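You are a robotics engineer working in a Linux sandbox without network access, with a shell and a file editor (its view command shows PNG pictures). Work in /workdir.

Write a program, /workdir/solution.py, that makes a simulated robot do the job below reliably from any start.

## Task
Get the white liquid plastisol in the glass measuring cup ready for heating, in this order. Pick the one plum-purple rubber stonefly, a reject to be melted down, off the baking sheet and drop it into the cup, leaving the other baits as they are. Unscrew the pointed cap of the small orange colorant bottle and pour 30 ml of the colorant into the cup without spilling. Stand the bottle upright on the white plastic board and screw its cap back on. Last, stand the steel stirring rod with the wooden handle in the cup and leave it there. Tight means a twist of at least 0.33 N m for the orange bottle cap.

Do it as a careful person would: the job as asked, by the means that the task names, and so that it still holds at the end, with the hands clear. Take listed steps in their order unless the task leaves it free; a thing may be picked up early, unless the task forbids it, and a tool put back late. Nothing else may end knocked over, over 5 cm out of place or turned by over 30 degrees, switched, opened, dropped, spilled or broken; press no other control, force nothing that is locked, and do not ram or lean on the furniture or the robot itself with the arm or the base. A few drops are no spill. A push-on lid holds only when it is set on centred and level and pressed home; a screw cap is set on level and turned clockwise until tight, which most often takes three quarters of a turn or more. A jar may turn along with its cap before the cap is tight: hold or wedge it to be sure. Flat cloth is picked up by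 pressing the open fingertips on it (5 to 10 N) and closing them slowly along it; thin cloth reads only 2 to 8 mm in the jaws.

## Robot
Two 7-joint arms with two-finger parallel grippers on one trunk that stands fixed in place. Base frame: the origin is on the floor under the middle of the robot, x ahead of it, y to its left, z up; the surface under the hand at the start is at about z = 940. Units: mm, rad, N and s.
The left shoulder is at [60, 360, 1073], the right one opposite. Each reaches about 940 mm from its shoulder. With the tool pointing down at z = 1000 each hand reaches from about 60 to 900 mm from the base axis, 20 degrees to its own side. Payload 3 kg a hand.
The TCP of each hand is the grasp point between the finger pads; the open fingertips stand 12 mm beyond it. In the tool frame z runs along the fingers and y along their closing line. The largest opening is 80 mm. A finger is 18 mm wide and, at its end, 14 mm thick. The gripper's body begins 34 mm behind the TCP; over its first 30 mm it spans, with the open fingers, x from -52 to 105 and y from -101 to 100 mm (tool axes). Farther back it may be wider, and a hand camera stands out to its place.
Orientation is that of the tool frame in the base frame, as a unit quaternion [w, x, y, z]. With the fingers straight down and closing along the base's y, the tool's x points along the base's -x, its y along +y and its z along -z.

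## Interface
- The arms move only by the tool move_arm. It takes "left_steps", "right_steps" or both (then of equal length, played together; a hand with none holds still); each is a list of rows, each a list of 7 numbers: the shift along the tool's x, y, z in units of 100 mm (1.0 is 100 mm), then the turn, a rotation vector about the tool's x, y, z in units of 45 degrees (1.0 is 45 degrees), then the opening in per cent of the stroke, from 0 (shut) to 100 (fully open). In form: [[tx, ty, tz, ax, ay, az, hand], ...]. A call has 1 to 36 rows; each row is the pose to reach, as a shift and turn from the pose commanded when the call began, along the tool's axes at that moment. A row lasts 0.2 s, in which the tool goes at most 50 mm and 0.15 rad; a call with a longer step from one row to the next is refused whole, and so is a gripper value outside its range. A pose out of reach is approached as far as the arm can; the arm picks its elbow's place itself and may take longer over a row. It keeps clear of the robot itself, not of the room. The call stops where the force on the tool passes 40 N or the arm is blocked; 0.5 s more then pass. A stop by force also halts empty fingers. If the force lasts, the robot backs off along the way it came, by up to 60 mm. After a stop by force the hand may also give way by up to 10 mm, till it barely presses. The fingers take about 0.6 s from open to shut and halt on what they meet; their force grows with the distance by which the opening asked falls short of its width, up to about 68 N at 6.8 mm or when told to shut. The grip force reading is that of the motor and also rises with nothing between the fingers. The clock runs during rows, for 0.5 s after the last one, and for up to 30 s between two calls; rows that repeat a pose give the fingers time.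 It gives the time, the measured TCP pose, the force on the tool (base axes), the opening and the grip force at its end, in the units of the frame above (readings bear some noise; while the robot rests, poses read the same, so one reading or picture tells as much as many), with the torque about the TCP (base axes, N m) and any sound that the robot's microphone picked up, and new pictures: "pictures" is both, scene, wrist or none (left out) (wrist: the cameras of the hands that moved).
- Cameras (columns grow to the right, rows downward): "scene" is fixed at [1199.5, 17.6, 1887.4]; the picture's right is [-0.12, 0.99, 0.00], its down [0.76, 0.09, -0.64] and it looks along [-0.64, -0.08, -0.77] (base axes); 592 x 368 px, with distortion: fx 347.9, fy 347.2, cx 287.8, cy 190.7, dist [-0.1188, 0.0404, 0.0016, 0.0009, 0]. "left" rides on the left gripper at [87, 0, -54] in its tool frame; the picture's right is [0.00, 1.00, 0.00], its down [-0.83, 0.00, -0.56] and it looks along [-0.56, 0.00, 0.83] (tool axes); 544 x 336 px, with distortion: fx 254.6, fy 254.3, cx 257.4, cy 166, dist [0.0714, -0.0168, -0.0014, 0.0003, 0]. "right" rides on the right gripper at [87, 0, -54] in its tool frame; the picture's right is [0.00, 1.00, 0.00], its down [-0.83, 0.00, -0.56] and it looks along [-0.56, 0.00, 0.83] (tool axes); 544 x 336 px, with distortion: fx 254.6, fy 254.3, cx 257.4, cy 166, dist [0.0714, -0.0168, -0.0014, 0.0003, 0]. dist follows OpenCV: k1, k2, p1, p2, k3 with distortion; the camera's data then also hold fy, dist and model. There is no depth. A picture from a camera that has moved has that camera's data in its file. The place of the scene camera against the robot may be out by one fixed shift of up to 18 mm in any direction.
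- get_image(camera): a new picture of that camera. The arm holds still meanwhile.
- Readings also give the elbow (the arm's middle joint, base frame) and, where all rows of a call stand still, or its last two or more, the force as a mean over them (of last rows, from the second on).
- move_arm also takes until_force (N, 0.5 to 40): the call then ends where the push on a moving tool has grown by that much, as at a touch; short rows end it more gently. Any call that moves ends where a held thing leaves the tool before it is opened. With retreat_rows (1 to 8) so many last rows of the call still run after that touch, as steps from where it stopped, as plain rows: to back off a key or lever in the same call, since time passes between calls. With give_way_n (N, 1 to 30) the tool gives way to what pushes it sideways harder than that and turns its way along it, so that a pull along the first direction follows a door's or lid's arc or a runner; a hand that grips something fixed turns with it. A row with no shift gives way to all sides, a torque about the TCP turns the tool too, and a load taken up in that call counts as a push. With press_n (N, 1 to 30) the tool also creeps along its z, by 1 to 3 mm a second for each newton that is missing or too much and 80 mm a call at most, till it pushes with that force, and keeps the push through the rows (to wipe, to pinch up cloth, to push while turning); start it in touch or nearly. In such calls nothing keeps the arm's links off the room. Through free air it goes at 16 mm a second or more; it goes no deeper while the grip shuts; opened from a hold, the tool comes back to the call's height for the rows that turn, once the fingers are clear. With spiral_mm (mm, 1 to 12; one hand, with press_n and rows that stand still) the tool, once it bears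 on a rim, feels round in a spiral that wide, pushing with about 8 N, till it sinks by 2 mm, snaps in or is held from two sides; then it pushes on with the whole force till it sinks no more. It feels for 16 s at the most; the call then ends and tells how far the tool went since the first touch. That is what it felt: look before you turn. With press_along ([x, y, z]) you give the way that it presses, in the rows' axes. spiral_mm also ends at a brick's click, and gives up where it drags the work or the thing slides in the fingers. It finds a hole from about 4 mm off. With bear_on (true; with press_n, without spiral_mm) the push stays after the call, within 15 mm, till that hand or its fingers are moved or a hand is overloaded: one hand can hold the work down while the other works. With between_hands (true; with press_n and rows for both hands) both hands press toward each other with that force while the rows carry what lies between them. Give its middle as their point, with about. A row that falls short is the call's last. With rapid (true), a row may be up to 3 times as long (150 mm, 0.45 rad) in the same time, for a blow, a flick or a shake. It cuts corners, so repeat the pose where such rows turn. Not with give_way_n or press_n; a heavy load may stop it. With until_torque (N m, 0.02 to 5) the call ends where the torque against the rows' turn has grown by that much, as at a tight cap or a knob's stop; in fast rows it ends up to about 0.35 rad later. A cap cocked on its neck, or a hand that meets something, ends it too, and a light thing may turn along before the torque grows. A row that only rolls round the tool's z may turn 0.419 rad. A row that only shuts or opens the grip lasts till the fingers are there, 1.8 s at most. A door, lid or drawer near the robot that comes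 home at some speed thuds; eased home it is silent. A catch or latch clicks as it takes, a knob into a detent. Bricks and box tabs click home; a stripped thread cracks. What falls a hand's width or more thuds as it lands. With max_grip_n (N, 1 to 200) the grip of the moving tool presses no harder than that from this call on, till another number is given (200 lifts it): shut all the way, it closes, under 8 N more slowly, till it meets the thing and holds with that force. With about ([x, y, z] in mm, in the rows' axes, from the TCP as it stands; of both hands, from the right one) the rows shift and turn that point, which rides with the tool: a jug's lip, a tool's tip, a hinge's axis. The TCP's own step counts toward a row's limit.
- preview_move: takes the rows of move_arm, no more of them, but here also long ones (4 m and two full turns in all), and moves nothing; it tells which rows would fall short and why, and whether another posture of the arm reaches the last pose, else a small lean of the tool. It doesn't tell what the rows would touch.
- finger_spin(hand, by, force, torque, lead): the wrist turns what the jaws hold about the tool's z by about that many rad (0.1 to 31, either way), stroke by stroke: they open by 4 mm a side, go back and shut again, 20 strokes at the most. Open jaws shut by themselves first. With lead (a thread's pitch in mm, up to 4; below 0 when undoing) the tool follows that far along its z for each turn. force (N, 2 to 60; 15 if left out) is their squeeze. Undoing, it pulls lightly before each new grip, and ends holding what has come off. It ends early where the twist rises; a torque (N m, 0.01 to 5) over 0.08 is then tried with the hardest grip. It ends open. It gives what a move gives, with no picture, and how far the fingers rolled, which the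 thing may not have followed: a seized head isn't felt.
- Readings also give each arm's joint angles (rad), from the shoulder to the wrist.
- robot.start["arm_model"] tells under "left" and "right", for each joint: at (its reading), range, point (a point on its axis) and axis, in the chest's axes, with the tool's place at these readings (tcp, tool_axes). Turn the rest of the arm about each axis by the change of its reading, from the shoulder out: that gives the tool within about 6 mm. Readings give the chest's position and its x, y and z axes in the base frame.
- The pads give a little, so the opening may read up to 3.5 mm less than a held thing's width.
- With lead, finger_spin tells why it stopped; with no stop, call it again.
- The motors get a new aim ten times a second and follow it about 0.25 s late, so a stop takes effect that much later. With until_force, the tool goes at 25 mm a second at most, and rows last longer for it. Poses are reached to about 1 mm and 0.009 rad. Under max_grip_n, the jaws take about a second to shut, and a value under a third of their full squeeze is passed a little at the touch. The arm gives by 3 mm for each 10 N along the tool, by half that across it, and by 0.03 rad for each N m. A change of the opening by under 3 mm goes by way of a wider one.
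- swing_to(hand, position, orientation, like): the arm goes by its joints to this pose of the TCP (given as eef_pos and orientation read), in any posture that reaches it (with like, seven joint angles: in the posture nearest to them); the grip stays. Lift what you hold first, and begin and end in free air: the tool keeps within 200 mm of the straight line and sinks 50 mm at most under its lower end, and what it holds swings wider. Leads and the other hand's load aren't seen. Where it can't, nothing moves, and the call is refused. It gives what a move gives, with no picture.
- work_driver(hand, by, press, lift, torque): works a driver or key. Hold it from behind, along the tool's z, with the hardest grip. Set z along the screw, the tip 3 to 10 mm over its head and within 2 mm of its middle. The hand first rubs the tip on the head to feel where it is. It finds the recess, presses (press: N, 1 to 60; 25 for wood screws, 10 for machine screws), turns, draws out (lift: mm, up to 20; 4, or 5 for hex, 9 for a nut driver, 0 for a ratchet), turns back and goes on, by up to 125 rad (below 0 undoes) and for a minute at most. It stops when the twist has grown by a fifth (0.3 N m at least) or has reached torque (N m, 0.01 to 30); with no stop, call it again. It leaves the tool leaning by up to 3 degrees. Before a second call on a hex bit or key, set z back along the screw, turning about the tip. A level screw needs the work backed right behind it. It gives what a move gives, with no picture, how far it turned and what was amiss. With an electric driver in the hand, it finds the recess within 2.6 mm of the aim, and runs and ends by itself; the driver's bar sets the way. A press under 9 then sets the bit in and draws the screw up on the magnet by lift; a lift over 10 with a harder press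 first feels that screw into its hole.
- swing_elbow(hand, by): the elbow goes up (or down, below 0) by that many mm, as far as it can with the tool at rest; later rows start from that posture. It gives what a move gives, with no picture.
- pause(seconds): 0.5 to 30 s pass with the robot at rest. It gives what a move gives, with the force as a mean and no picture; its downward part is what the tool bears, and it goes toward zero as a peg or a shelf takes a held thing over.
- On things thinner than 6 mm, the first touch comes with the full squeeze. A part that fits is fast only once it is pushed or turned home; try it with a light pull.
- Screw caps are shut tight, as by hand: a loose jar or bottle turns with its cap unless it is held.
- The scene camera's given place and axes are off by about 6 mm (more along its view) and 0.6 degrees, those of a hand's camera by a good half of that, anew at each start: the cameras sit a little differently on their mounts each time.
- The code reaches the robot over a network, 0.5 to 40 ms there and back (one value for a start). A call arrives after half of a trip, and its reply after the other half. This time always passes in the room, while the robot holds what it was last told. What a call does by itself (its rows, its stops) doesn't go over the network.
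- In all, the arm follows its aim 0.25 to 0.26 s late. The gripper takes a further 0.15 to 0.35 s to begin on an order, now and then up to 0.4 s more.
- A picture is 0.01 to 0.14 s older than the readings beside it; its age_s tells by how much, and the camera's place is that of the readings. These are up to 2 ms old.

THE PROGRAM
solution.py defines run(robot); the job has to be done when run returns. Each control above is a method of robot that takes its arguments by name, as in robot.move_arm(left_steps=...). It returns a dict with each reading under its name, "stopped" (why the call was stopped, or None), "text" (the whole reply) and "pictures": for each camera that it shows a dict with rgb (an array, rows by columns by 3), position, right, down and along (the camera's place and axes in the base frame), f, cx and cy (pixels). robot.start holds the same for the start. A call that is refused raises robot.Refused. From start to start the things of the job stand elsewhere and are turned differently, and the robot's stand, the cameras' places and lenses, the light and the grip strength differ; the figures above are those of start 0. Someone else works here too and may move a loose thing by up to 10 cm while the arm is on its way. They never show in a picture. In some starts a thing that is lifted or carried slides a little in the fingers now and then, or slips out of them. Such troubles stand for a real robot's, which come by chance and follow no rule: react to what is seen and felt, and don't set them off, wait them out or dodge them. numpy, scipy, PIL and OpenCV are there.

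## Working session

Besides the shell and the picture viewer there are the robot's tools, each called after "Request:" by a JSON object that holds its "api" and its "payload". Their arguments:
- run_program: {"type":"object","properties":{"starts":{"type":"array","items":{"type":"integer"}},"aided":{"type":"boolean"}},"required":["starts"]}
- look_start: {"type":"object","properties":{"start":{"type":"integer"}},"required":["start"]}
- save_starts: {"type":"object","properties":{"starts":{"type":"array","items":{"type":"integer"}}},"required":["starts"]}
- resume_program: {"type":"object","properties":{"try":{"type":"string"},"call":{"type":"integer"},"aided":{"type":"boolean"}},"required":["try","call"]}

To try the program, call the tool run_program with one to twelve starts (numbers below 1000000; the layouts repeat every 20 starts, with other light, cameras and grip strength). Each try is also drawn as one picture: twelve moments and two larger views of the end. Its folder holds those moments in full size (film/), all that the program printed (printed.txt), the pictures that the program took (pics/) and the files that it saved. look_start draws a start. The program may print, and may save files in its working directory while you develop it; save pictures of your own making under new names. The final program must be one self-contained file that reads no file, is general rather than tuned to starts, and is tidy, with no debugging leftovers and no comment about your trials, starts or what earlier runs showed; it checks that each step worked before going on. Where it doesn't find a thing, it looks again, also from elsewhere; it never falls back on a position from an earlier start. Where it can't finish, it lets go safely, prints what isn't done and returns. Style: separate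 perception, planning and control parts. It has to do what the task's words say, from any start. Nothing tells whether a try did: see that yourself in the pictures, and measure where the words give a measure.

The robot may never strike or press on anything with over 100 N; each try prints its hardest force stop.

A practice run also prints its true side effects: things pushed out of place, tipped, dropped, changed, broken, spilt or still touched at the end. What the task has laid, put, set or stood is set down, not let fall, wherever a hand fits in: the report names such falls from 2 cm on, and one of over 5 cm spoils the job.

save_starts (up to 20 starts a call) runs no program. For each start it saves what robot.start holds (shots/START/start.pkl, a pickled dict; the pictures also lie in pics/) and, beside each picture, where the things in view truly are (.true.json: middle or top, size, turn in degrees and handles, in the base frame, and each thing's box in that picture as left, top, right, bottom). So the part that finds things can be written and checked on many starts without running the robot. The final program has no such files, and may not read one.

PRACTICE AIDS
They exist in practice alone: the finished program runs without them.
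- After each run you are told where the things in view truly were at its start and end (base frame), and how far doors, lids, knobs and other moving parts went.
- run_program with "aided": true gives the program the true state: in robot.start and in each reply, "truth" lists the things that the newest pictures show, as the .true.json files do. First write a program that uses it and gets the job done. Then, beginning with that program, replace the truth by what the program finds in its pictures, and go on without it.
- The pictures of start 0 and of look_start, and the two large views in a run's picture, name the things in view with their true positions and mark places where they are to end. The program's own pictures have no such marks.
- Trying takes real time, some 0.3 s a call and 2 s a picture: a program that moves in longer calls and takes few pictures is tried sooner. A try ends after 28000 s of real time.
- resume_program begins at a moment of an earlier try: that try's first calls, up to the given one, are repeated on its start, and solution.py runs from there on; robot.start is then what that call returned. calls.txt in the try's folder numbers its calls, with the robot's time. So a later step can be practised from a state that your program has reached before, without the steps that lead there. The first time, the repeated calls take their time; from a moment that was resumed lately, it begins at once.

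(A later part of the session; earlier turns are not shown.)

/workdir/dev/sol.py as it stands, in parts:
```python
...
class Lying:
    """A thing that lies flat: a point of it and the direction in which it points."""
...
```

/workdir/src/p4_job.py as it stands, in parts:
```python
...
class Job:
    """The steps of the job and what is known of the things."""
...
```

```bash
cd /workdir; cat src/p4_job.py
```

```text
# ========================================== The job ==========================================

# Where each camera looks from to search the work top: its place, and the hand's yaw and tilt in degrees.
VIEWPOINTS = {
    "left": [((400, 170, 1330), 0, 25), ((520, 200, 1300), 75, 25),
             ((600, 230, 1270), 0, 5), ((560, 260, 1290), -80, 20)],
    "right": [((430, -175, 1330), 0, 25), ((500, -230, 1300), 90, 25),
              ((620, -250, 1310), 0, 5), ((560, -180, 1290), -70, 20)],
}
SEARCH_STEPS = [(0, 0, 0), (0, 0, 80), (0, 110, 40), (110, 0, 40), (0, -110, 40), (-110, 0, 40)]
LOOK_Z = TABLE_Z + 288.0
COLORANT_ML, CAP_TORQUE = 30.0, 0.5
LEVEL_TRUST = 0.7       # the weight of the level seen in the cup against what the pouring time should give


def persist(step, tries=4):
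    """Run the step, again after a setback."""
    for attempt in range(tries):
        try:
            return step()
        except Setback as setback:
            if attempt == tries - 1:
                raise
            print(f"Trying again: {setback}.")


class Job:
    """The steps of the job and what is known of the things."""

    def __init__(self, robot):
        self.rig = Rig(robot)
        self.left, self.right = Hand(self.rig, "left"), Hand(self.rig, "right")
        self.cup = self.cup_handle = self.board = self.tub = self.stand = None
        self.fly = self.bottle = self.cap = self.rod = None
        self.survey_views, self.snags = {}, []

    def other(self, hand):
        return self.right if hand is self.left else self.left

    def obstacles(self, with_bottle=True):
        posts = cup_posts(self.cup, self.cup_handle)
        if self.tub is not None:
            posts.append(post(self.tub, TUB_RADIUS, TUB_HEIGHT))
        if with_bottle:
            posts.append(post(self.bottle, BOTTLE_RADIUS, self.bottle[2] - TABLE_Z + BOTTLE_HEIGHT))
        return posts

    def let_go(self):
        """Set down whatever the hands hold, and take them out of the way."""
        left, right = self.left, self.right
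        steps = [right.park, left.set_down, left.park, right.set_down, right.park]
        if right.rest is None:
            steps.insert(0, lambda: right.release(CAP_OPENING))
        for step in steps:
            try:
                step()
            except Setback as setback:
                print(f"While letting go: {setback}.")

    # ---- Looking ----

    @staticmethod
    def views(hand, near):
        """Views down from the place near, if there is one, and from round it; then from the viewpoints."""
        for step in SEARCH_STEPS if near is not None else ():
            place = np.clip(near + step, [330, -450, LOOK_Z], [720, 450, LOOK_Z + 140])
            if hand.model.solve(camera_pose(place, *plan_look_down(hand.model, place, hand.pose.yaw))) is not None:
                yield hand.look_down(place)
        for place, yaw, tilt in VIEWPOINTS[hand.side]:
            yield hand.look_from(place, deg(yaw), deg(tilt))

    def search(self, name, find, hands, near=None):
        """What find makes of the first new view that shows the thing, and that view."""
        for hand in hands:
            if len(hands) > 1:
                self.other(hand).park()
            for view in self.views(hand, near):
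                found = find(view)
                if found is not None:
                    return found, view
        raise Setback(f"{name} is not to be seen")

    def recall(self, name, find, side, order):
        """What find makes of the survey's views, or else of new ones."""
        for index in order:
            found = find(self.survey_views[side][index])
            if found is not None:
                return found
        hand = self.left if side == "left" else self.right
        found, _ = self.search(name, find, (hand, self.other(hand)))
        self.other(hand).park()
        return found

    def survey(self):
        """Calibrate both hand cameras and find the things that the arms must keep clear of."""
        for hand in (self.right, self.left):
            self.other(hand).park()
            hand.opening = 0.0
            views = list(self.views(hand, None))
            error = find_mount_error(views)
            hand.mount_error = np.zeros(6) if error is None else error
            for view in views:
                view.correct(hand.mount_error)
            self.survey_views[hand.side] = views
        tubs = (find_tub(self.survey_views["left"][index]) for index in (2, 3, 1))
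        self.tub = next((axis for axis in tubs if axis is not None), None)
        self.board = self.recall("the board", find_board, "right", (2, 0, 1, 3))
        self.bottle = self.recall("the bottle", find_bottle, "right", (0, 1, 3))
        self.right.park()
        sightings = [find_cup(view) for views in self.survey_views.values() for view in views[:2]]
        self.cup = max(sightings, key=lambda found: found[1])[0]
        self.measure_cup()

    def measure_cup(self, height=320.0):
        """Find the cup's axis and handle from straight above; returns the view."""
        for _ in range(4):
            view = self.left.look_down(self.cup + height * UP)
            axis = clear_cup(view, self.cup, 160.0)
            if axis is not None and apart(axis, self.cup) < 35:
                self.cup, self.cup_handle = axis, find_cup_handle(view, axis)
                return view
            if axis is None:
                axis, _ = self.search("the cup", clear_cup, (self.left,))
            self.cup = axis
        raise Setback("the cup is not to be seen from above")

    def follow_cup(self, pose_over_cup):
        """Bring the left hand to its pose over the cup, wherever the cup now stands; returns the view from there."""
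        hand = self.left
        for _ in range(4):
            pose = pose_over_cup()
            hand.reach(pose, speed=110.0, turn_speed=0.3)
            view = hand.look()
            if shows_cup_at(view, self.cup):
                return view
            sightings = []
            for side in (-70, 70):
                hand.move(pose.moved(side * pose.axes[:, 1] + 70 * UP), speed=110.0, slack=40.0)
                sightings.append(find_cup(hand.look(), self.cup, 140.0))
            self.cup = max(sightings, key=lambda found: found[1])[0]
        raise Setback("the cup is not under the hand")

    # ---- The stonefly ----

    def drop_fly(self):
        self.fly = self.recall("the plum stonefly", self.find_fly, "left", (2, 1, 0, 3))
        persist(self.carry_fly, 6)

    def find_fly(self, view):
        return find_fly(view, self.cup)

    def carry_fly(self):
        hand = self.left
        hand.set_down()
        hand.park()
        grip = self.hover_over_fly()
        if hand.pinch(grip, 20.0, sounding=9.0) is None:
            self.snags += [post(point, 1.0, SHEET_RIM) for point in fingertips(grip, hand.gap)]
            raise Setback("the fingers came down on something beside the stonefly")
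        hand.move(hand.pose.moved(30 * UP), speed=100.0)
        if not shows_fly_in_fingers(hand.look()):
            raise Setback("the stonefly is not in the fingers")
        self.measure_cup()
        yaw = hand.pose.yaw
        if not shows_fly_in_fingers(self.follow_cup(lambda: Pose(self.cup + (CUP_HEIGHT + 40) * UP, yaw))):
            raise Setback("the stonefly has slipped out of the fingers")
        if hand.feel(hand.pose.at(TABLE_Z + CUP_HEIGHT - 25 + hand.gap / 2), speed=25.0):
            raise Setback("the hand met the cup")
        hand.grip(max(FLY_OPENING, hand.gap + 10))
        if shows_fly_in_fingers(self.measure_cup()):
            raise Setback("the stonefly clings to the fingers")
        hand.rest = None

    def hover_over_fly(self):
        """Bring the open fingers close over the fly, following it if it lies elsewhere; returns the grip."""
        hand, clutter, settled = self.left, [], False
        for _ in range(7):
            plan = plan_fly_grip(hand.model, self.fly, self.obstacles() + self.snags + clutter)
            if plan is None:
                raise Setback("there is no room to grip the stonefly")
            grip, hand.opening = plan
            hand.hover(grip.moved(45 * UP))
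            if settled:
                return grip
            view = hand.look()
            seen = self.find_fly(view)
            if seen is None:
                seen, _ = self.search("the plum stonefly", self.find_fly, (hand,), at_height(self.fly.point, LOOK_Z))
                settled = apart(seen.point, self.fly.point) < 6
            else:
                settled = apart(seen.point, self.fly.point) < 2.5 and abs(np.sin(seen.yaw - self.fly.yaw)) < 0.2
                clutter = [post(point, 1.0, 12.0) for point in find_clutter(view, seen)]
            self.fly = seen
        raise Setback("the stonefly cannot be made out steadily")

    # ---- Opening the bottle ----

    def open_bottle(self):
        self.left.park()
        self.choose_stand((1, -1))
        persist(self.hand_bottle_over)
        persist(self.unscrew, 3)
        self.withdraw_bottle()
        persist(self.tidy_cap)

    def choose_stand(self, hand_sides):
        self.board, _ = self.search("the board", find_board, (self.right,), self.board.point + [-60, 10, 400])
        stand = plan_stand(self.left.model, self.right.model, self.board, self.obstacles(with_bottle=False), hand_sides)
        if stand is None:
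            raise Setback("the cup leaves the arm no room to stand the bottle on the board")
        self.stand = stand

    def hand_bottle_over(self):
        """The right hand lifts the bottle by its cap, and the left hand takes its body."""
        left, right, hold = self.left, self.right, self.stand.pose.at(HANDOVER_Z)
        left.park()
        right.set_down()
        self.take_bottle_by_cap()
        offer = Pose(hold.position + (CAP_GRIP - BODY_GRIP) * UP, right.model.unwound(hold.yaw - np.pi / 2, hold.position))
        right.move(right.pose.at(offer.position[2]), speed=120.0)
        right.reach(offer, speed=160.0)
        if not right.holds(2 * CAP_RADIUS):
            raise Setback("the bottle has slipped out of the fingers")
        hold = Pose(right.position - (CAP_GRIP - BODY_GRIP) * UP, hold.yaw, hold.tilt)
        waiting, before = hold.shifted([50, 0, -150]), hold.shifted([0, 0, -70])
        left.swing(*plan_level_wait(left.model, self.stand.hand_side))
        left.opening = WIDE_OPEN
        left.move(waiting)
        left.reach(before, speed=120.0)
        left.reach(hold, speed=70.0)
        left.grip(0.0)
        if not left.holds(2 * BOTTLE_RADIUS):
            left.release(WIDE_OPEN)
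            left.move(before, waiting)
            raise Setback("the left hand has not got the bottle")
        left.rest, right.rest = self.stand.pose, None

    def take_bottle_by_cap(self):
        """Find the bottle from two opposite sides, which cancels the camera's error, and grip its cap from above."""
        hand, found = self.right, []
        hand.opening = CAP_OPENING
        for yaw in deg([190, 10, 190, 10, 100]):
            hover = Pose(self.bottle + (BOTTLE_HEIGHT + 26) * UP, yaw)
            hand.move(hover.moved(25 * UP), hover)
            base = find_bottle(hand.look(), self.bottle, 130.0)
            found = found + [base] if base is not None and apart(base, self.bottle) < 25 else []
            if base is None:
                base, _ = self.search("the bottle", find_bottle, (hand,))
            self.bottle = base
            if len(found) > 1 and apart(found[-1], found[-2]) < 9:
                break
        else:
            raise Setback("the bottle cannot be made out steadily")
        self.bottle = np.mean(found[-2:], axis=0)
        grip = Pose(self.bottle + CAP_GRIP * UP, hand.pose.yaw)
        hand.reach(grip.moved(40 * UP), speed=80.0)
        if hand.feel(grip, speed=25.0):
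            raise Setback("the fingers came down on the bottle")
        hand.rest = grip
        hand.grip(0.0)
        if not hand.holds(2 * CAP_RADIUS):
            raise Setback("the fingers have not got the bottle's cap")

    def bottle_in_hand(self):
        """The base and the axis of the bottle in the left hand's axes."""
        hand, base, axis = self.left, np.array([-BODY_GRIP, 0, 0]), np.array([1.0, 0, 0])
        if not hand.holds(2 * BOTTLE_RADIUS):
            raise Setback("the bottle has slipped out of the fingers")
        seen_base, seen_axis, share = find_in_fingers(hand.look(), hand.position, hand.axes, base, axis)
        if share < 0.35:
            return base, axis
        mouth = seen_base + MOUTH_HEIGHT * seen_axis
        axis = seen_axis if abs(seen_axis[2]) > deg(7) else axis
        return mouth - MOUTH_HEIGHT * axis, axis

    def unscrew(self):
        """Turn the cap off with the right hand, and lift it clear of the neck."""
        hand, self.cap = self.right, self.cap_at_rest()
        hand.grip(CAP_OPENING - 10)
        hand.move(self.turning_pose(hand.position))
        account, _ = hand.spin(-12.0, 40.0, 1.0)
        try:
            if "come off" not in account:
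                raise Setback("the cap has not come off")
            hand.opening = 0.0
            hand.move(hand.pose.moved(35 * UP), speed=60.0)
            hand.rest = self.stand.cap_rest
        except Setback:
            if self.cap_is_on_neck():
                raise

    def turning_pose(self, point):
        """The right hand's pose at that point over the bottle, with its camera turned away from the left hand's."""
        return Pose(point, self.right.model.unwound(self.left.pose.yaw, point))

    def cap_is_on_neck(self):
        """Feel for the cap with the right fingers; if it is there, they stay open round it."""
        left, right = self.left, self.right
        right.rest = None
        right.grip(CAP_OPENING)
        right.rise(left.position[2] + CAP_GRIP - BODY_GRIP + 70)
        base, axis = self.bottle_in_hand()
        on_cap = self.turning_pose(left.pose.point(base + (CAP_GRIP + 1) * axis))
        right.reach(on_cap.moved(40 * UP), on_cap, speed=60.0)
        right.grip(0.0, 8.0)
        found = right.holds(2 * CAP_RADIUS)
        right.grip(CAP_OPENING)
        if not found:
            right.move(on_cap.moved(50 * UP))
        return found

    def bottle_wait(self):
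        return plan_level_wait(self.left.model, self.stand.hand_side)[0]

    def withdraw_bottle(self):
        """Take the bottle up and back, out of the right hand's way."""
        high = self.left.pose.at(HANDOVER_Z)
        self.left.move(high, high.shifted([0, 0, -70]), high.shifted([50, 0, -150]), self.bottle_wait(), speed=130.0)

    # ---- The loose cap ----

    def cap_pose(self, poses, beside_bottle):
        """The first of the right hand's poses with room, if need be beside the bottle as it is held on the board."""
        balls = self.stand.balls if beside_bottle else np.zeros((0, 4))
        return first_free(self.right.model, poses, self.obstacles(with_bottle=False), balls, 5.0)
< truncated lines 326-339 >
...self.cap), beside_bottle=True):
                return
            self.take_cap(beside_bottle=False)
            hand.rest = rest if self.cap.side is None else self.cap_pose(cap_rightings(rest), False) or rest
            self.cap = self.cap_at_rest()
        raise Setback("the cap does not stay upright on the board")

    def take_cap(self, beside_bottle):
        """Bring the open fingers close over the cap, following it if it is elsewhere, and grip it."""
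        hand, settled = self.right, False
        hand.opening, hand.rest = CAP_OPENING, None
        for _ in range(6):
            grip = self.cap_pose(cap_grips(hand.model, self.cap), beside_bottle)
            if grip is None or beside_bottle and self.cap.side is not None:
                raise Setback("the cap cannot be gripped where it is")
            hand.hover(grip.moved(60 * UP))
            if settled:
                break
            seen = find_cap(hand.look())
            if seen is None and beside_bottle:
                raise Setback("the cap is not where it was put")
            seen = seen or self.search_cap()
            settled = apart(seen.point, self.cap.point) < 5 and (seen.side is None) == (self.cap.side is None)
            self.cap = seen
        else:
            raise Setback("the cap cannot be made out steadily")
        if hand.pinch(grip, 8.0, sounding=14.0 if self.cap.side is None else 0.0) is not None:
            hand.grip(0.0)
        if not hand.holds(2 * CAP_RADIUS):
            raise Setback("the fingers have not got the cap")

    # ---- Pouring ----

    def pour(self):
        """Pour most of the colorant, and then what the level in the cup shows to be missing."""
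        hand = self.left
        self.stand_by()
        base, axis = self.bottle_in_hand()
        yaw = hand.model.outward(self.cup) + self.stand.hand_side * deg(100)

        def tipped(pitch):
            return pour_pose(self.cup, yaw, deg(pitch), base, axis)

        hand.move(tipped(20).moved(40 * UP), tipped(45), tipped(60), speed=150.0)
        level, poured = persist(lambda: self.ready_to_pour(tipped), 3), 0.0
        for goal in (COLORANT_ML - 10, COLORANT_ML, COLORANT_ML):
            if poured < goal - 3.5:
                self.tip_out(tipped, goal - poured)
                seen = None if level is None else added_volume(level, find_level(self.right.look(), self.cup))
                if seen is None or seen < poured + 2:
                    print(f"The level in the cup cannot be read; by the pouring time {goal:.0f} ml have run.")
                    poured = goal
                else:
                    print(f"The level in the cup has risen by {seen:.1f} ml in all.")
                    poured = goal + LEVEL_TRUST * (seen - goal)
        self.stand_by()
        hand.move(tipped(60), tipped(45), tipped(20).moved(40 * UP), self.bottle_wait(), speed=150.0)

    def tip_out(self, tipped, volume):
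        hand = self.left
        stop = hand.play([tipped(pitch) for pitch in plan_tipping(volume)])
        if stop:
            hand.move(tipped(READY_PITCH), turn_speed=0.7)
            raise Setback(f"the pouring hand was stopped ({stop})")
        self.rig.call("pause", seconds=2.0)

    def ready_to_pour(self, tipped):
        """Tip the bottle over the cup till it nearly runs; returns the level as the right camera sees it, or None."""
        left, right, level = self.left, self.right, None
        self.follow_cup(lambda: tipped(READY_PITCH))
        poses = [tipped(pitch) for pitch in (60, READY_PITCH, STEEPEST_PITCH)]
        swept = swept_balls(left.model, poses, left.read("joint angles"), left.gap)
        gauge = plan_gauge(right.model, self.cup, self.cup_handle, self.obstacles(with_bottle=False), swept)
        if gauge is not None:
            try:
                right.opening = 0.0
                right.move(gauge.moved(110 * UP), slack=20.0)
                right.reach(gauge, speed=120.0)
                level = find_level(right.look(), self.cup)
            except Setback:
                self.stand_by()
        if not shows_cup_at(left.look(), self.cup):
            self.stand_by()
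            raise Setback("the cup is no longer under the bottle")
        return level

    def stand_by(self):
        """Take the right hand high over the board, away from the cup."""
        self.right.rise(TRAVEL_Z + 60)
        self.right.move(Pose(self.board.point + [-90, -130, 290], deg(20)), slack=60.0)

    # ---- Closing the bottle ----

    def stand_bottle(self):
        hand = self.left
        persist(self.tidy_cap)
        if self.lower_bottle() < self.board.point[2] - 7:
            self.withdraw_bottle()
            self.choose_stand((self.stand.hand_side,))
            persist(self.tidy_cap)
            self.lower_bottle()
        hand.release(2 * BOTTLE_RADIUS + 6)
        self.rig.call("pause", seconds=1.0)
        hand.grip(0.0, 6.0)
        hand.grip(0.0)
        seen = find_standing_bottle(hand.look(), at_height(hand.position, self.board.point[2]))
        if not hand.holds(2 * BOTTLE_RADIUS):
            raise Setback("the bottle is not standing between the fingers")
        along_pads = heading(hand.pose.yaw)
        depth = 0.0 if seen is None else (seen - hand.position) @ along_pads
        self.bottle = at_height(hand.position + depth * along_pads, self.board.point[2])

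    def lower_bottle(self):
        """Lower the bottle upright over its place till it meets something; returns the height of its base."""
        hand, stand = self.left, self.stand.pose
        self.right.park()
        hand.move(stand.at(HANDOVER_Z), speed=150.0)
        base, axis = self.bottle_in_hand()
        standing = Pose.placing(base, at_height(stand.position, self.board.point[2]), stand.yaw,
                                stand.tilt + np.clip(np.arctan2(axis[2], axis[0]), -0.12, 0.12))
        hand.move(standing.moved(22 * UP), speed=90.0)
        if not hand.feel(standing.moved(-18 * UP), speed=15.0):
            raise Setback("the bottle has not met the board")
        hand.rest = hand.pose
        return hand.pose.point(base)[2]

    def close_bottle(self):
        left, right = self.left, self.right
        persist(self.screw_cap_on, 6)
        right.grip(CAP_OPENING)
        right.move(right.pose.moved(60 * UP), speed=100.0)
        right.park()
        left.release(WIDE_OPEN)
        left.rest = None
        back = left.pose.shifted([40, 0, -8])
        left.move(back, back.at(TRAVEL_Z + 50), speed=100.0)
        left.move(self.bottle_wait())
        left.park()
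        persist(self.check_bottle)
        right.park()

    def check_bottle(self):
        """See that the capped bottle stands on the board, and put it back if it has been moved."""
        hand = self.right
        hand.set_down()
        self.bottle, _ = self.search("the capped bottle", lambda view: find_bottle(view, self.bottle, 130.0), (hand,),
                                     self.bottle + [-20, 0, 350])
        if not is_on_board(self.board, self.bottle):
            self.take_bottle_by_cap()
            self.bottle = at_height(self.stand.pose.position, self.bottle[2])
            hand.rest = Pose(self.bottle + CAP_GRIP * UP, hand.pose.yaw)
            raise Setback("the bottle had been moved off its place")

    def screw_cap_on(self):
        hand = self.right
        if not hand.holds(2 * CAP_RADIUS) and apart(hand.position, self.bottle) < 15 and self.cap_is_on_neck():
            self.unscrew()
        if not hand.holds(2 * CAP_RADIUS):
            self.fetch_cap()
        over = self.turning_pose(self.bottle + (BOTTLE_HEIGHT + 20) * UP)
        hand.rise(over.position[2])
        hand.move(over.moved(40 * UP), over)
        self.seat_cap(over)
        hand.release(TURNING_OPENING)
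        hand.rest = None
        self.tighten_cap(Pose(at_height((hand.position + self.bottle) / 2, self.bottle[2] + CAP_GRIP + 2.5), over.yaw))

    def fetch_cap(self):
        """Pick up the cap. If that fails beside the left arm, the bottle makes way till the cap is on its rest again."""
        try:
            persist(lambda: self.take_cap(beside_bottle=True), 2)
        except Setback:
            self.right.set_down()
            self.right.park()
            self.withdraw_bottle()
            self.stand_bottle()
            raise

    def tighten_cap(self, on_cap):
        """Turn the seated cap till it is tight; a cap that is tight within half a turn is cocked on its neck."""
        hand, total, tight = self.right, 0.0, False
        hand.reach(on_cap.at(hand.position[2]), on_cap, speed=60.0)
        for _ in range(3):
            account, rolled = hand.spin(14.0, 25.0, CAP_TORQUE)
            total, tight = total + rolled, "rose to the torque" in account
            if tight and total >= 3.0:
                return
            hand.grip(TURNING_OPENING)
            hand.reach(on_cap.at(hand.position[2]), on_cap, speed=60.0)
            if tight:
                break
        raise Setback("the cap has not gone on straight and tight")

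    def seat_cap(self, over):
        """Feel the height of the mouth with the cap held off centre, then feel the cap down over the neck."""
        hand, lowest = self.right, self.bottle[2] + CAP_GRIP - 8
        beside = over.shifted([0, 6, 0])
        hand.reach(beside.at(self.bottle[2] + CAP_GRIP + 19), speed=60.0)
        if not hand.feel(beside.at(lowest), force=2.0, speed=8.0):
            raise Setback("the cap has not met the bottle")
        mouth = hand.position[2]
        for x, y in ((0, 0), (4, 0), (-4, 0), (0, 4), (0, -4)):
            aim = over.shifted([x, y, 0])
            hand.move(hand.pose.at(mouth + 3))
            hand.reach(aim.at(mouth + 3))
            hand.feel(aim.at(lowest), force=2.0, speed=8.0)
            if hand.position[2] > mouth - 3:
                hand.spiral(force=5.0, width=4.0)
            if hand.position[2] < mouth - 3:
                return
        raise Setback("the cap does not go over the neck")

    # ---- The rod ----

    def stand_rod(self):
        self.rod = self.recall("the rod", find_rod, "left", (0, 1, 2, 3))
        persist(self.carry_rod, 7)
        self.left.park()

    def carry_rod(self):
        hand = self.left
        hand.set_down()
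        hand.park()
        self.measure_cup()
        way = self.choose_rod_grip(HANDLE_WAYS)
        if way is None:
            self.shift_rod()
            way = self.choose_rod_grip(HANDLE_WAYS)
        if way is None:
            raise Setback("there is no room to grip the rod's handle")
        grip = self.take_rod(way)
        hand.rise(TRAVEL_Z + 60)
        self.measure_cup(400.0)
        self.lower_rod(grip)
        hand.grip(ROD_OPENING)
        hand.rest = None
        self.rig.call("pause", seconds=1.0)
        hand.move(hand.pose.shifted([0, 0, -70]), speed=90.0)
        hand.move(Pose(hand.position + 110 * UP, hand.pose.yaw, deg(25)), slack=40.0)
        for offset in ((0, 0, 420), (0, 60, 440), (60, -30, 440)):
            if standing_rod_score(hand.look_down(self.cup + offset), self.cup) > 0.7:
                return
        raise Setback("the rod is not to be seen standing in the cup")

    def choose_rod_grip(self, ways):
        """Find the rod from straight above; returns the best of the ways to grip it, or None."""
        for _ in range(5):
            rod, view = self.search("the rod", find_rod, (self.left,), at_height(self.rod.point, LOOK_Z))
            settled, self.rod = apart(rod.point, self.rod.point) < 25, rod
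            if settled:
                return clearest_rod_grip(self.left.model, rod, ways, self.obstacles() + self.snags, find_free_table(view))
        raise Setback("the rod cannot be made out steadily")

    def take_rod(self, way):
        """Grip the lying rod in that way; returns the hand's pose."""
        hand, grip = self.left, rod_grip(self.left.model, self.rod, *way)
        width = ROD_STEEL_WIDTH if way[0] > 0 else ROD_HANDLE_WIDTH
        hand.rise()
        hand.opening = ROD_OPENING
        hand.move(grip.at(TRAVEL_Z))
        if hand.pinch(grip, 8.0) is None:
            self.snags += [post(point, 20.0, SHEET_RIM) for point in fingertips(grip, ROD_OPENING)]
            raise Setback("the fingers came down on something beside the rod")
        if hand.holds(width):
            hand.grip(0.0)
        if not hand.holds(width):
            raise Setback("the rod is not where it was")
        return hand.pose

    def shift_rod(self):
        """Take the rod wherever there is room for the hand, and lay it where its handle can be gripped."""
        hand = self.left
        free_table = find_free_table(hand.look_down(at_height(0.8 * self.cup + 0.2 * self.board.point, TABLE_Z + 380)))
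        way = self.choose_rod_grip(SHIFTING_WAYS)
        laid = None if way is None else plan_rod_place(hand.model, self.rod, way, self.obstacles(), free_table)
        if laid is None:
            raise Setback("there is no room to shift the rod")
        height = self.take_rod(way).position[2]
        self.rod, hand.rest = laid, rod_grip(hand.model, laid, *way).at(height)
        hand.set_down()

    def lower_rod(self, grip):
        """Feel the rod down to the cup's floor; if its shaft meets the rim first, slide it on along its length."""
        hand = self.left

        def entry():
            path = plan_rod_entry(hand.model, self.cup, self.cup_handle, self.rod, grip)
            if path is None:
                raise Setback("the arm cannot bring the rod into the cup")
            return path

        high = entry()[0]
        hand.move(Pose(at_height(high.position, TRAVEL_Z + 110), high.yaw), high)
        self.follow_cup(lambda: entry()[0])
        if not hand.holds(ROD_HANDLE_WIDTH):
            raise Setback("the rod has slipped out of the fingers")
        _, above, inside, leaning = entry()
        hand.move(above, speed=100.0)
        hand.feel(inside, leaning, leaning.moved(-25 * UP), force=2.0, speed=25.0)
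        if -6 < hand.position[2] - leaning.position[2] < 40:
            hand.feel(hand.pose.moved(25 * (0.5 * heading(leaning.yaw) - UP)), force=2.5, speed=15.0)
        if hand.position[2] > leaning.position[2] + 12:
            raise Setback("the rod does not go down into the cup")


def run(robot):
    job = Job(robot)
    steps = [("finding the things", job.survey),
             ("dropping the stonefly into the cup", job.drop_fly),
             ("unscrewing the cap", job.open_bottle),
             ("pouring the colorant", job.pour),
             ("standing the bottle on the board", job.stand_bottle),
             ("screwing the cap on", job.close_bottle),
             ("standing the rod in the cup", job.stand_rod)]
    for index, (_, step) in enumerate(steps):
        try:
            step()
        except (Setback, ValueError) as trouble:
            job.let_go()
            print(f"Not done: {'; '.join(name for name, _ in steps[index:])}. Reason: {trouble}.")
            return
    print("Done.")
```

```bash
cd /workdir; cp -r src src_v34; cat > dev/conf.py <<'E'
_RESUME=('034_start219','stand_rod')
Job.recall=lambda self,*a: Lying(np.array([454.,-70.5,948]),1.21)
E
python3 dev/build.py dev/foot.py; sed -n 320,345p src/p4_job.py; cat src/p0_head.py; cat src/p3_hand.py
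```

```text
    # ---- The loose cap ----

    def cap_pose(self, poses, beside_bottle):
        """The first of the right hand's poses with room, if need be beside the bottle as it is held on the board."""
        balls = self.stand.balls if beside_bottle else np.zeros((0, 4))
        return first_free(self.right.model, poses, self.obstacles(with_bottle=False), balls, 5.0)

    def cap_at_rest(self):
        return Cap(at_height(self.stand.cap_rest.position, self.board.point[2]), None)

    def search_cap(self):
        return self.search("the cap", find_cap, (self.right,), at_height(self.cap.point, LOOK_Z))[0]

    def tidy_cap(self):
        """See that the cap stands where it can be gripped beside the bottle; if it does not, stand it on its rest."""
        hand, rest = self.right, self.stand.cap_rest
        for _ in range(4):
            hand.set_down()
            self.cap = self.search_cap()
            if self.cap.side is None and self.cap_pose(cap_grips(hand.model, self.cap), beside_bottle=True):
                return
            self.take_cap(beside_bottle=False)
            hand.rest = rest if self.cap.side is None else self.cap_pose(cap_rightings(rest), False) or rest
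            self.cap = self.cap_at_rest()
        raise Setback("the cap does not stay upright on the board")

"""Get the plastisol in the measuring cup ready for heating.

The plum stonefly is dropped into the cup, 30 ml of colorant are poured in, the bottle is stood
on the board and capped, and the stirring rod is stood in the cup. Units: mm, rad, N and s.
"""
from dataclasses import dataclass
from itertools import combinations, product

import cv2
import numpy as np
from scipy import ndimage
from scipy.optimize import least_squares
from scipy.spatial.transform import Rotation

# Sizes of the things; heights are given above what they stand on.
TABLE_Z = 940.0
CUP_HEIGHT, CUP_RIM_RADIUS, CUP_FLOOR, CUP_TAPER = 116.0, 53.0, 4.0, 0.13
LIQUID_HEIGHT, LIQUID_RADIUS, ML_PER_MM = 37.0, 41.5, 5.6
TUB_HEIGHT, TUB_RADIUS = 65.0, 57.0
BOARD_HEIGHT, BOARD_WIDTH, BOARD_LENGTH = 11.0, 225.0, 300.0
SHEET_RIM, FLY_HEIGHT = 25.0, 8.0
ROD_STEEL, ROD_HANDLE, ROD_STEEL_WIDTH, ROD_HANDLE_WIDTH, ROD_AXIS_HEIGHT = 150.0, 72.0, 11.5, 18.0, 8.0
BOTTLE_RADIUS, MOUTH_HEIGHT, MOUTH_RADIUS, CAP_RADIUS, BOTTLE_HEIGHT = 22.0, 126.0, 9.2, 11.8, 161.0
BODY_OUTLINE = [(20.5, 0), (22, 3), (22, 96), (21.2, 99), (17.6, 103.5), (10.9, 111), (9.2, 113.2), (12.3, 113.6),
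                (12.3, 114.7), (9.2, 115.1)]
NECK_OUTLINE = [(MOUTH_RADIUS, MOUTH_HEIGHT)]
CAP_OUTLINE = [(CAP_RADIUS, 118.5), (CAP_RADIUS, 128.3), (11, 129), (5, 129), (1.3, BOTTLE_HEIGHT)]
CAP_SLOPE = 0.31        # how steeply the axis of the cap points down when it lies on its side

CAMERA_IN_TOOL = np.array([87.0, 0.0, -54.0])
CAMERA_AXES_IN_TOOL = np.array([[0.0, -0.83, -0.56], [1.0, 0.0, 0.0], [0.0, -0.56, 0.83]])
UP = np.array([0.0, 0.0, 1.0])
deg = np.radians


def heading(angle):
    return np.array([np.cos(angle), np.sin(angle), 0.0])


def bearing(vector):
    return float(np.arctan2(vector[1], vector[0]))


def wrap(angle):
    return (angle + np.pi) % (2 * np.pi) - np.pi


def at_height(point, z):
    return np.array([point[0], point[1], z], float)


def apart(a, b):
    """Distance of two points as seen from above."""
    return float(np.hypot(a[0] - b[0], a[1] - b[1]))


def turned(rotation_vector):
    return Rotation.from_rotvec(rotation_vector).as_matrix()


# ========================================= Control ==========================================

ROW_TIME, ROW_SHIFT, ROW_TURN, MOST_ROWS = 0.2, 48.0, 0.145, 36
PARKING = {"left": (450.0, 360.0, TABLE_Z + 330), "right": (380.0, -560.0, TABLE_Z + 330)}


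class Setback(Exception):
    """Something did not go as planned."""


class Rig:
    """The robot and its newest readings."""

    def __init__(self, robot):
        self.robot, self.reading = robot, dict(robot.start)

    def call(self, control, **arguments):
        try:
            reply = getattr(self.robot, control)(**arguments)
        except self.robot.Refused as refusal:
            raise Setback(f"{control} was refused: {refusal}") from refusal
        self.reading.update(reply)
        return reply


class Hand:
    """One arm with its gripper and its camera."""

    def __init__(self, rig, side):
        self.rig, self.side = rig, side
        self.model = ArmModel(rig.reading, side)
        self.mount_error, self.opening, self.near_yaw = np.zeros(6), WIDE_OPEN, 0.0
        self.rest = None        # the pose in which what the fingers hold can be set down

    def read(self, name):
        return np.array(self.rig.reading[f"{self.side}_{name}"], float)

    @property
    def gap(self):
        return float(self.read("finger_gap"))

    @property
    def position(self):
        return self.read("eef_pos")

    @property
    def axes(self):
        return Rotation.from_quat(np.roll(self.read("orientation"), -1)).as_matrix()

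    @property
    def pose(self):
        axes = self.axes
        yaw = self.near_yaw + wrap(bearing(axes[:, 1]) - np.pi / 2 - self.near_yaw)
        return Pose(self.position, yaw, float(np.arctan2(axes[2, 0], -axes[2, 2])))

    def holds(self, width):
        """Whether the fingers are shut on a thing of that width, for which their pads give a little."""
        return abs(self.gap - width + 0.8) < 2.8

    def miss(self, pose):
        """How far the hand is from the pose, counting a turn as the shift that it makes 60 mm from the TCP."""
        turn = Rotation.from_matrix(self.axes.T @ pose.axes).magnitude()
        return max(np.linalg.norm(self.position - pose.position), 60 * turn)

    def is_over(self, pose):
        """Whether the hand is nearly in that pose but for its height."""
        return self.miss(pose.at(self.position[2])) < 15

    def send(self, steps, **options):
        """One call with a row for each step, which is a shift and a turn in the tool's axes."""
        rows = [np.r_[step[:3] / 100, step[3:] / deg(45), 100 * self.opening / WIDE_OPEN].tolist() for step in steps]
        return self.rig.call("move_arm", **{f"{self.side}_steps": rows}, **options)

    def play(self, path, **options):
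        """Play the poses, one a row, as far as the arm follows. Returns why the robot stopped on the way, or None."""
        while path:
            position, axes, steps, self.near_yaw = self.position, self.axes, [], self.pose.yaw
            for pose in path:
                turn = Rotation.from_matrix(axes.T @ pose.axes).as_rotvec()
                if steps and np.linalg.norm(turn) > 2.0:
                    break
                steps.append(np.r_[(pose.position - position) @ axes, turn])
            parts = int(max(np.linalg.norm(steps[0][:3]) / ROW_SHIFT, np.linalg.norm(steps[0][3:]) / ROW_TURN)) + 1
            lead_in = [steps[0] * part / parts for part in range(1, parts)]
            steps = steps[:MOST_ROWS - len(lead_in)]
            reply = self.send(lead_in + steps, **options)
            self.near_yaw = self.pose.yaw
            if reply["stopped"] or self.miss(path[len(steps) - 1]) > 40:
                return reply["stopped"]
            path = path[len(steps):]
        return None

    def line(self, poses, speed, turn_speed):
        path = [self.pose]
        for pose in poses:
            last = path[-1]
            time = max(np.linalg.norm(pose.position - last.position) / speed,
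                       np.hypot(pose.yaw - last.yaw, pose.tilt - last.tilt) / turn_speed)
            count = int(time / ROW_TIME) + 1
            path += [last.towards(pose, (row + 1) / count) for row in range(count)]
        return path[1:] + path[-1:]

    def move(self, *poses, speed=210.0, turn_speed=0.6, slack=8.0):
        """Go through the poses on straight lines, ending within slack of the last."""
        stop = self.play(self.line(poses, speed, turn_speed))
        miss = self.miss(poses[-1])
        if stop or miss > slack:
            raise Setback(f"the {self.side} hand ended {miss:.0f} mm short ({stop or 'out of reach'})")

    def reach(self, *poses, **speeds):
        """Move, and then make up for the small miss that a long move leaves."""
        self.move(*poses, **speeds)
        for _ in range(3):
            if np.linalg.norm(self.position - poses[-1].position) > 0.7:
                self.move(poses[-1])

    def swing(self, pose, joints):
        """Go by the joints to the pose, into the posture nearest to the given one."""
        orientation = np.roll(Rotation.from_matrix(pose.axes).as_quat(), 1)
        reply = self.rig.call("swing_to", hand=self.side, position=pose.position.tolist(),
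                              orientation=orientation.tolist(), like=joints.tolist())
        self.near_yaw = pose.yaw
        if reply["stopped"]:
            raise Setback(f"the {self.side} arm was stopped ({reply['stopped']})")

    def feel(self, *poses, force=4.0, speed=20.0, turn_speed=0.2):
        """Go slowly through the poses till the hand touches something; returns whether it did."""
        stop = self.play(self.line(poses, speed, turn_speed), until_force=force)
        if stop and "force" not in stop:
            raise Setback(f"the {self.side} hand was stopped ({stop})")
        return bool(stop)

    def spiral(self, force, width):
        """Press along the fingers and feel round for a hole."""
        self.send(np.zeros((3, 6)), press_n=force, spiral_mm=width)

    def grip(self, opening, force=200.0):
        """Bring the fingers to the opening (0 shuts them on what is there); returns their gap."""
        self.opening = opening
        self.send(np.zeros((1, 6)), max_grip_n=force)
        return self.gap

    def release(self, opening):
        """Ease the grip and then open it in two steps, so that the pads do not flick what they held."""
        self.grip(min(self.grip(0.0, 4.0) + 6, opening))
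        if opening > self.opening + 3:
            self.grip(opening)

    def spin(self, by, force, torque):
        """Turn a cap along its thread; returns the robot's account of it and how far the fingers rolled."""
        reply = self.rig.call("finger_spin", hand=self.side, by=by, force=force, torque=torque, lead=np.copysign(3.0, by))
        self.near_yaw = self.model.outward(self.position) + self.model.mirror * self.read("joint angles")[6]
        return reply["text"], float(reply["fingers rolled"])

    def look(self):
        return View(self.rig.call("get_image", camera=self.side)["pictures"][self.side], self.gap, self.mount_error)

    def rise(self, z=TRAVEL_Z):
        if self.position[2] < z - 5:
            self.move(self.pose.at(z), speed=150.0, slack=8.0 + max(z - TRAVEL_Z, 0))

    def look_from(self, place, yaw, tilt):
        self.rise()
        self.move(camera_pose(place, yaw, tilt), slack=60.0)
        return self.look()

    def look_down(self, place):
        return self.look_from(place, *plan_look_down(self.model, place, self.pose.yaw))

    def park(self):
        """Take the arm out of the other's way, with its elbow up."""
        rest = Pose(np.array(PARKING[self.side]), 0.0)
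        if np.linalg.norm(self.position - rest.position) > 20:
            self.rise(TRAVEL_Z + 110)
            self.swing(rest, self.model.solve(rest))

    def hover(self, pose):
        """Go to a pose close over the table, by way of the travelling height unless the hand is nearly there."""
        if not self.is_over(pose):
            self.rise()
            self.move(pose.at(TRAVEL_Z))
        self.move(pose, speed=150.0)

    def pinch(self, grip, force, sounding=0.0):
        """Lower the fingers to the grip, or to the surface within sounding under it, and shut them gently.

        Returns their gap, or None if they came down on something.
        """
        self.reach(grip.moved(30 * UP), speed=120.0)
        if self.feel(grip.moved(-sounding * UP), force=3.0, speed=10.0):
            if self.position[2] > grip.position[2] + 3:
                return None
            self.move(self.pose.moved(1.2 * UP))
        self.rest = self.pose
        return self.grip(0.0, force)

    def set_down(self):
        """Put what the fingers hold on its resting place, and leave it there."""
        rest, self.rest = self.rest, None
        if rest is not None and self.gap > 1.5:
            if not self.is_over(rest):
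                self.rise(np.clip(self.position[2] + 130, TRAVEL_Z, TRAVEL_Z + 145))
                high = rest.at(self.position[2])
                in_reach = self.model.reaches([high.moved(30 * UP)], self.read("joint angles"))
                self.move(high if in_reach else rest.at(TRAVEL_Z), speed=150.0)
            self.move(rest.at(min(self.position[2], rest.position[2] + 70)), speed=120.0)
            if self.feel(rest.moved(-6 * UP), force=2.5, speed=20.0):
                self.move(self.pose.moved(1.0 * UP))
            self.release(min(self.gap + 20, WIDE_OPEN))
        self.rise()
```

Request:
{"api": "resume_program", "payload": {"try": "034_start219", "call": 203, "aided": true}}

```text
start 219: the program ran to its end; ended at 1071 s after 359 calls; force stops 0; side effects: none; picture: runs/037_start219/film.png
truly, at the start (base frame, mm): plum stonefly middle [704.0, 218.0, 947.0], turned 37.0 degrees; measuring cup middle [418.0, 5.0, 998.0], turned 82.0 degrees; orange colorant bottle middle [558.0, -97.0, 1003.0], turned -94.0 degrees; white board top [742.0, -262.0, 950.0], turned -45.0 degrees; stirring rod middle [440.0, 170.0, 948.0], turned 128.0 degrees; orange bottle cap middle [558.0, -97.0, 1080.0], turned -94.0 degrees; tub lid middle [703.0, 90.0, 999.0], turned -45.0 degrees
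truly, at the end (base frame, mm): measuring cup middle [418.0, 5.0, 998.0], turned 82.0 degrees; orange colorant bottle middle [677.0, -241.0, 1014.0], turned -74.0 degrees; white board top [742.0, -262.0, 950.0], turned -45.0 degrees; stirring rod middle [564.0, -84.0, 948.0], turned 34.0 degrees
truly, parts that move: hook drawer slides from 0 (shut) to 300 (open) mm: 0 at the start, 0 to 0 on the way, 0 at the end; tool drawer slides from 0 (shut) to 300 (open) mm: 0 at the start, 0 to 0 on the way, 0 at the end
Trying again: the arm cannot bring the rod into the cup.
Trying again: the arm cannot bring the rod into the cup.
Trying again: the left hand ended 104 mm short (out of reach).
Trying again: the cup is not under the hand.
Trying again: the left hand ended 71 mm short (stopped in row 7 (left hand): the held thing left the tool; the commanded pose is now the measured one).
Trying again: the arm cannot bring the rod into the cup.
Not done: standing the rod in the cup. Reason: the arm cannot bring the rod into the cup.
```

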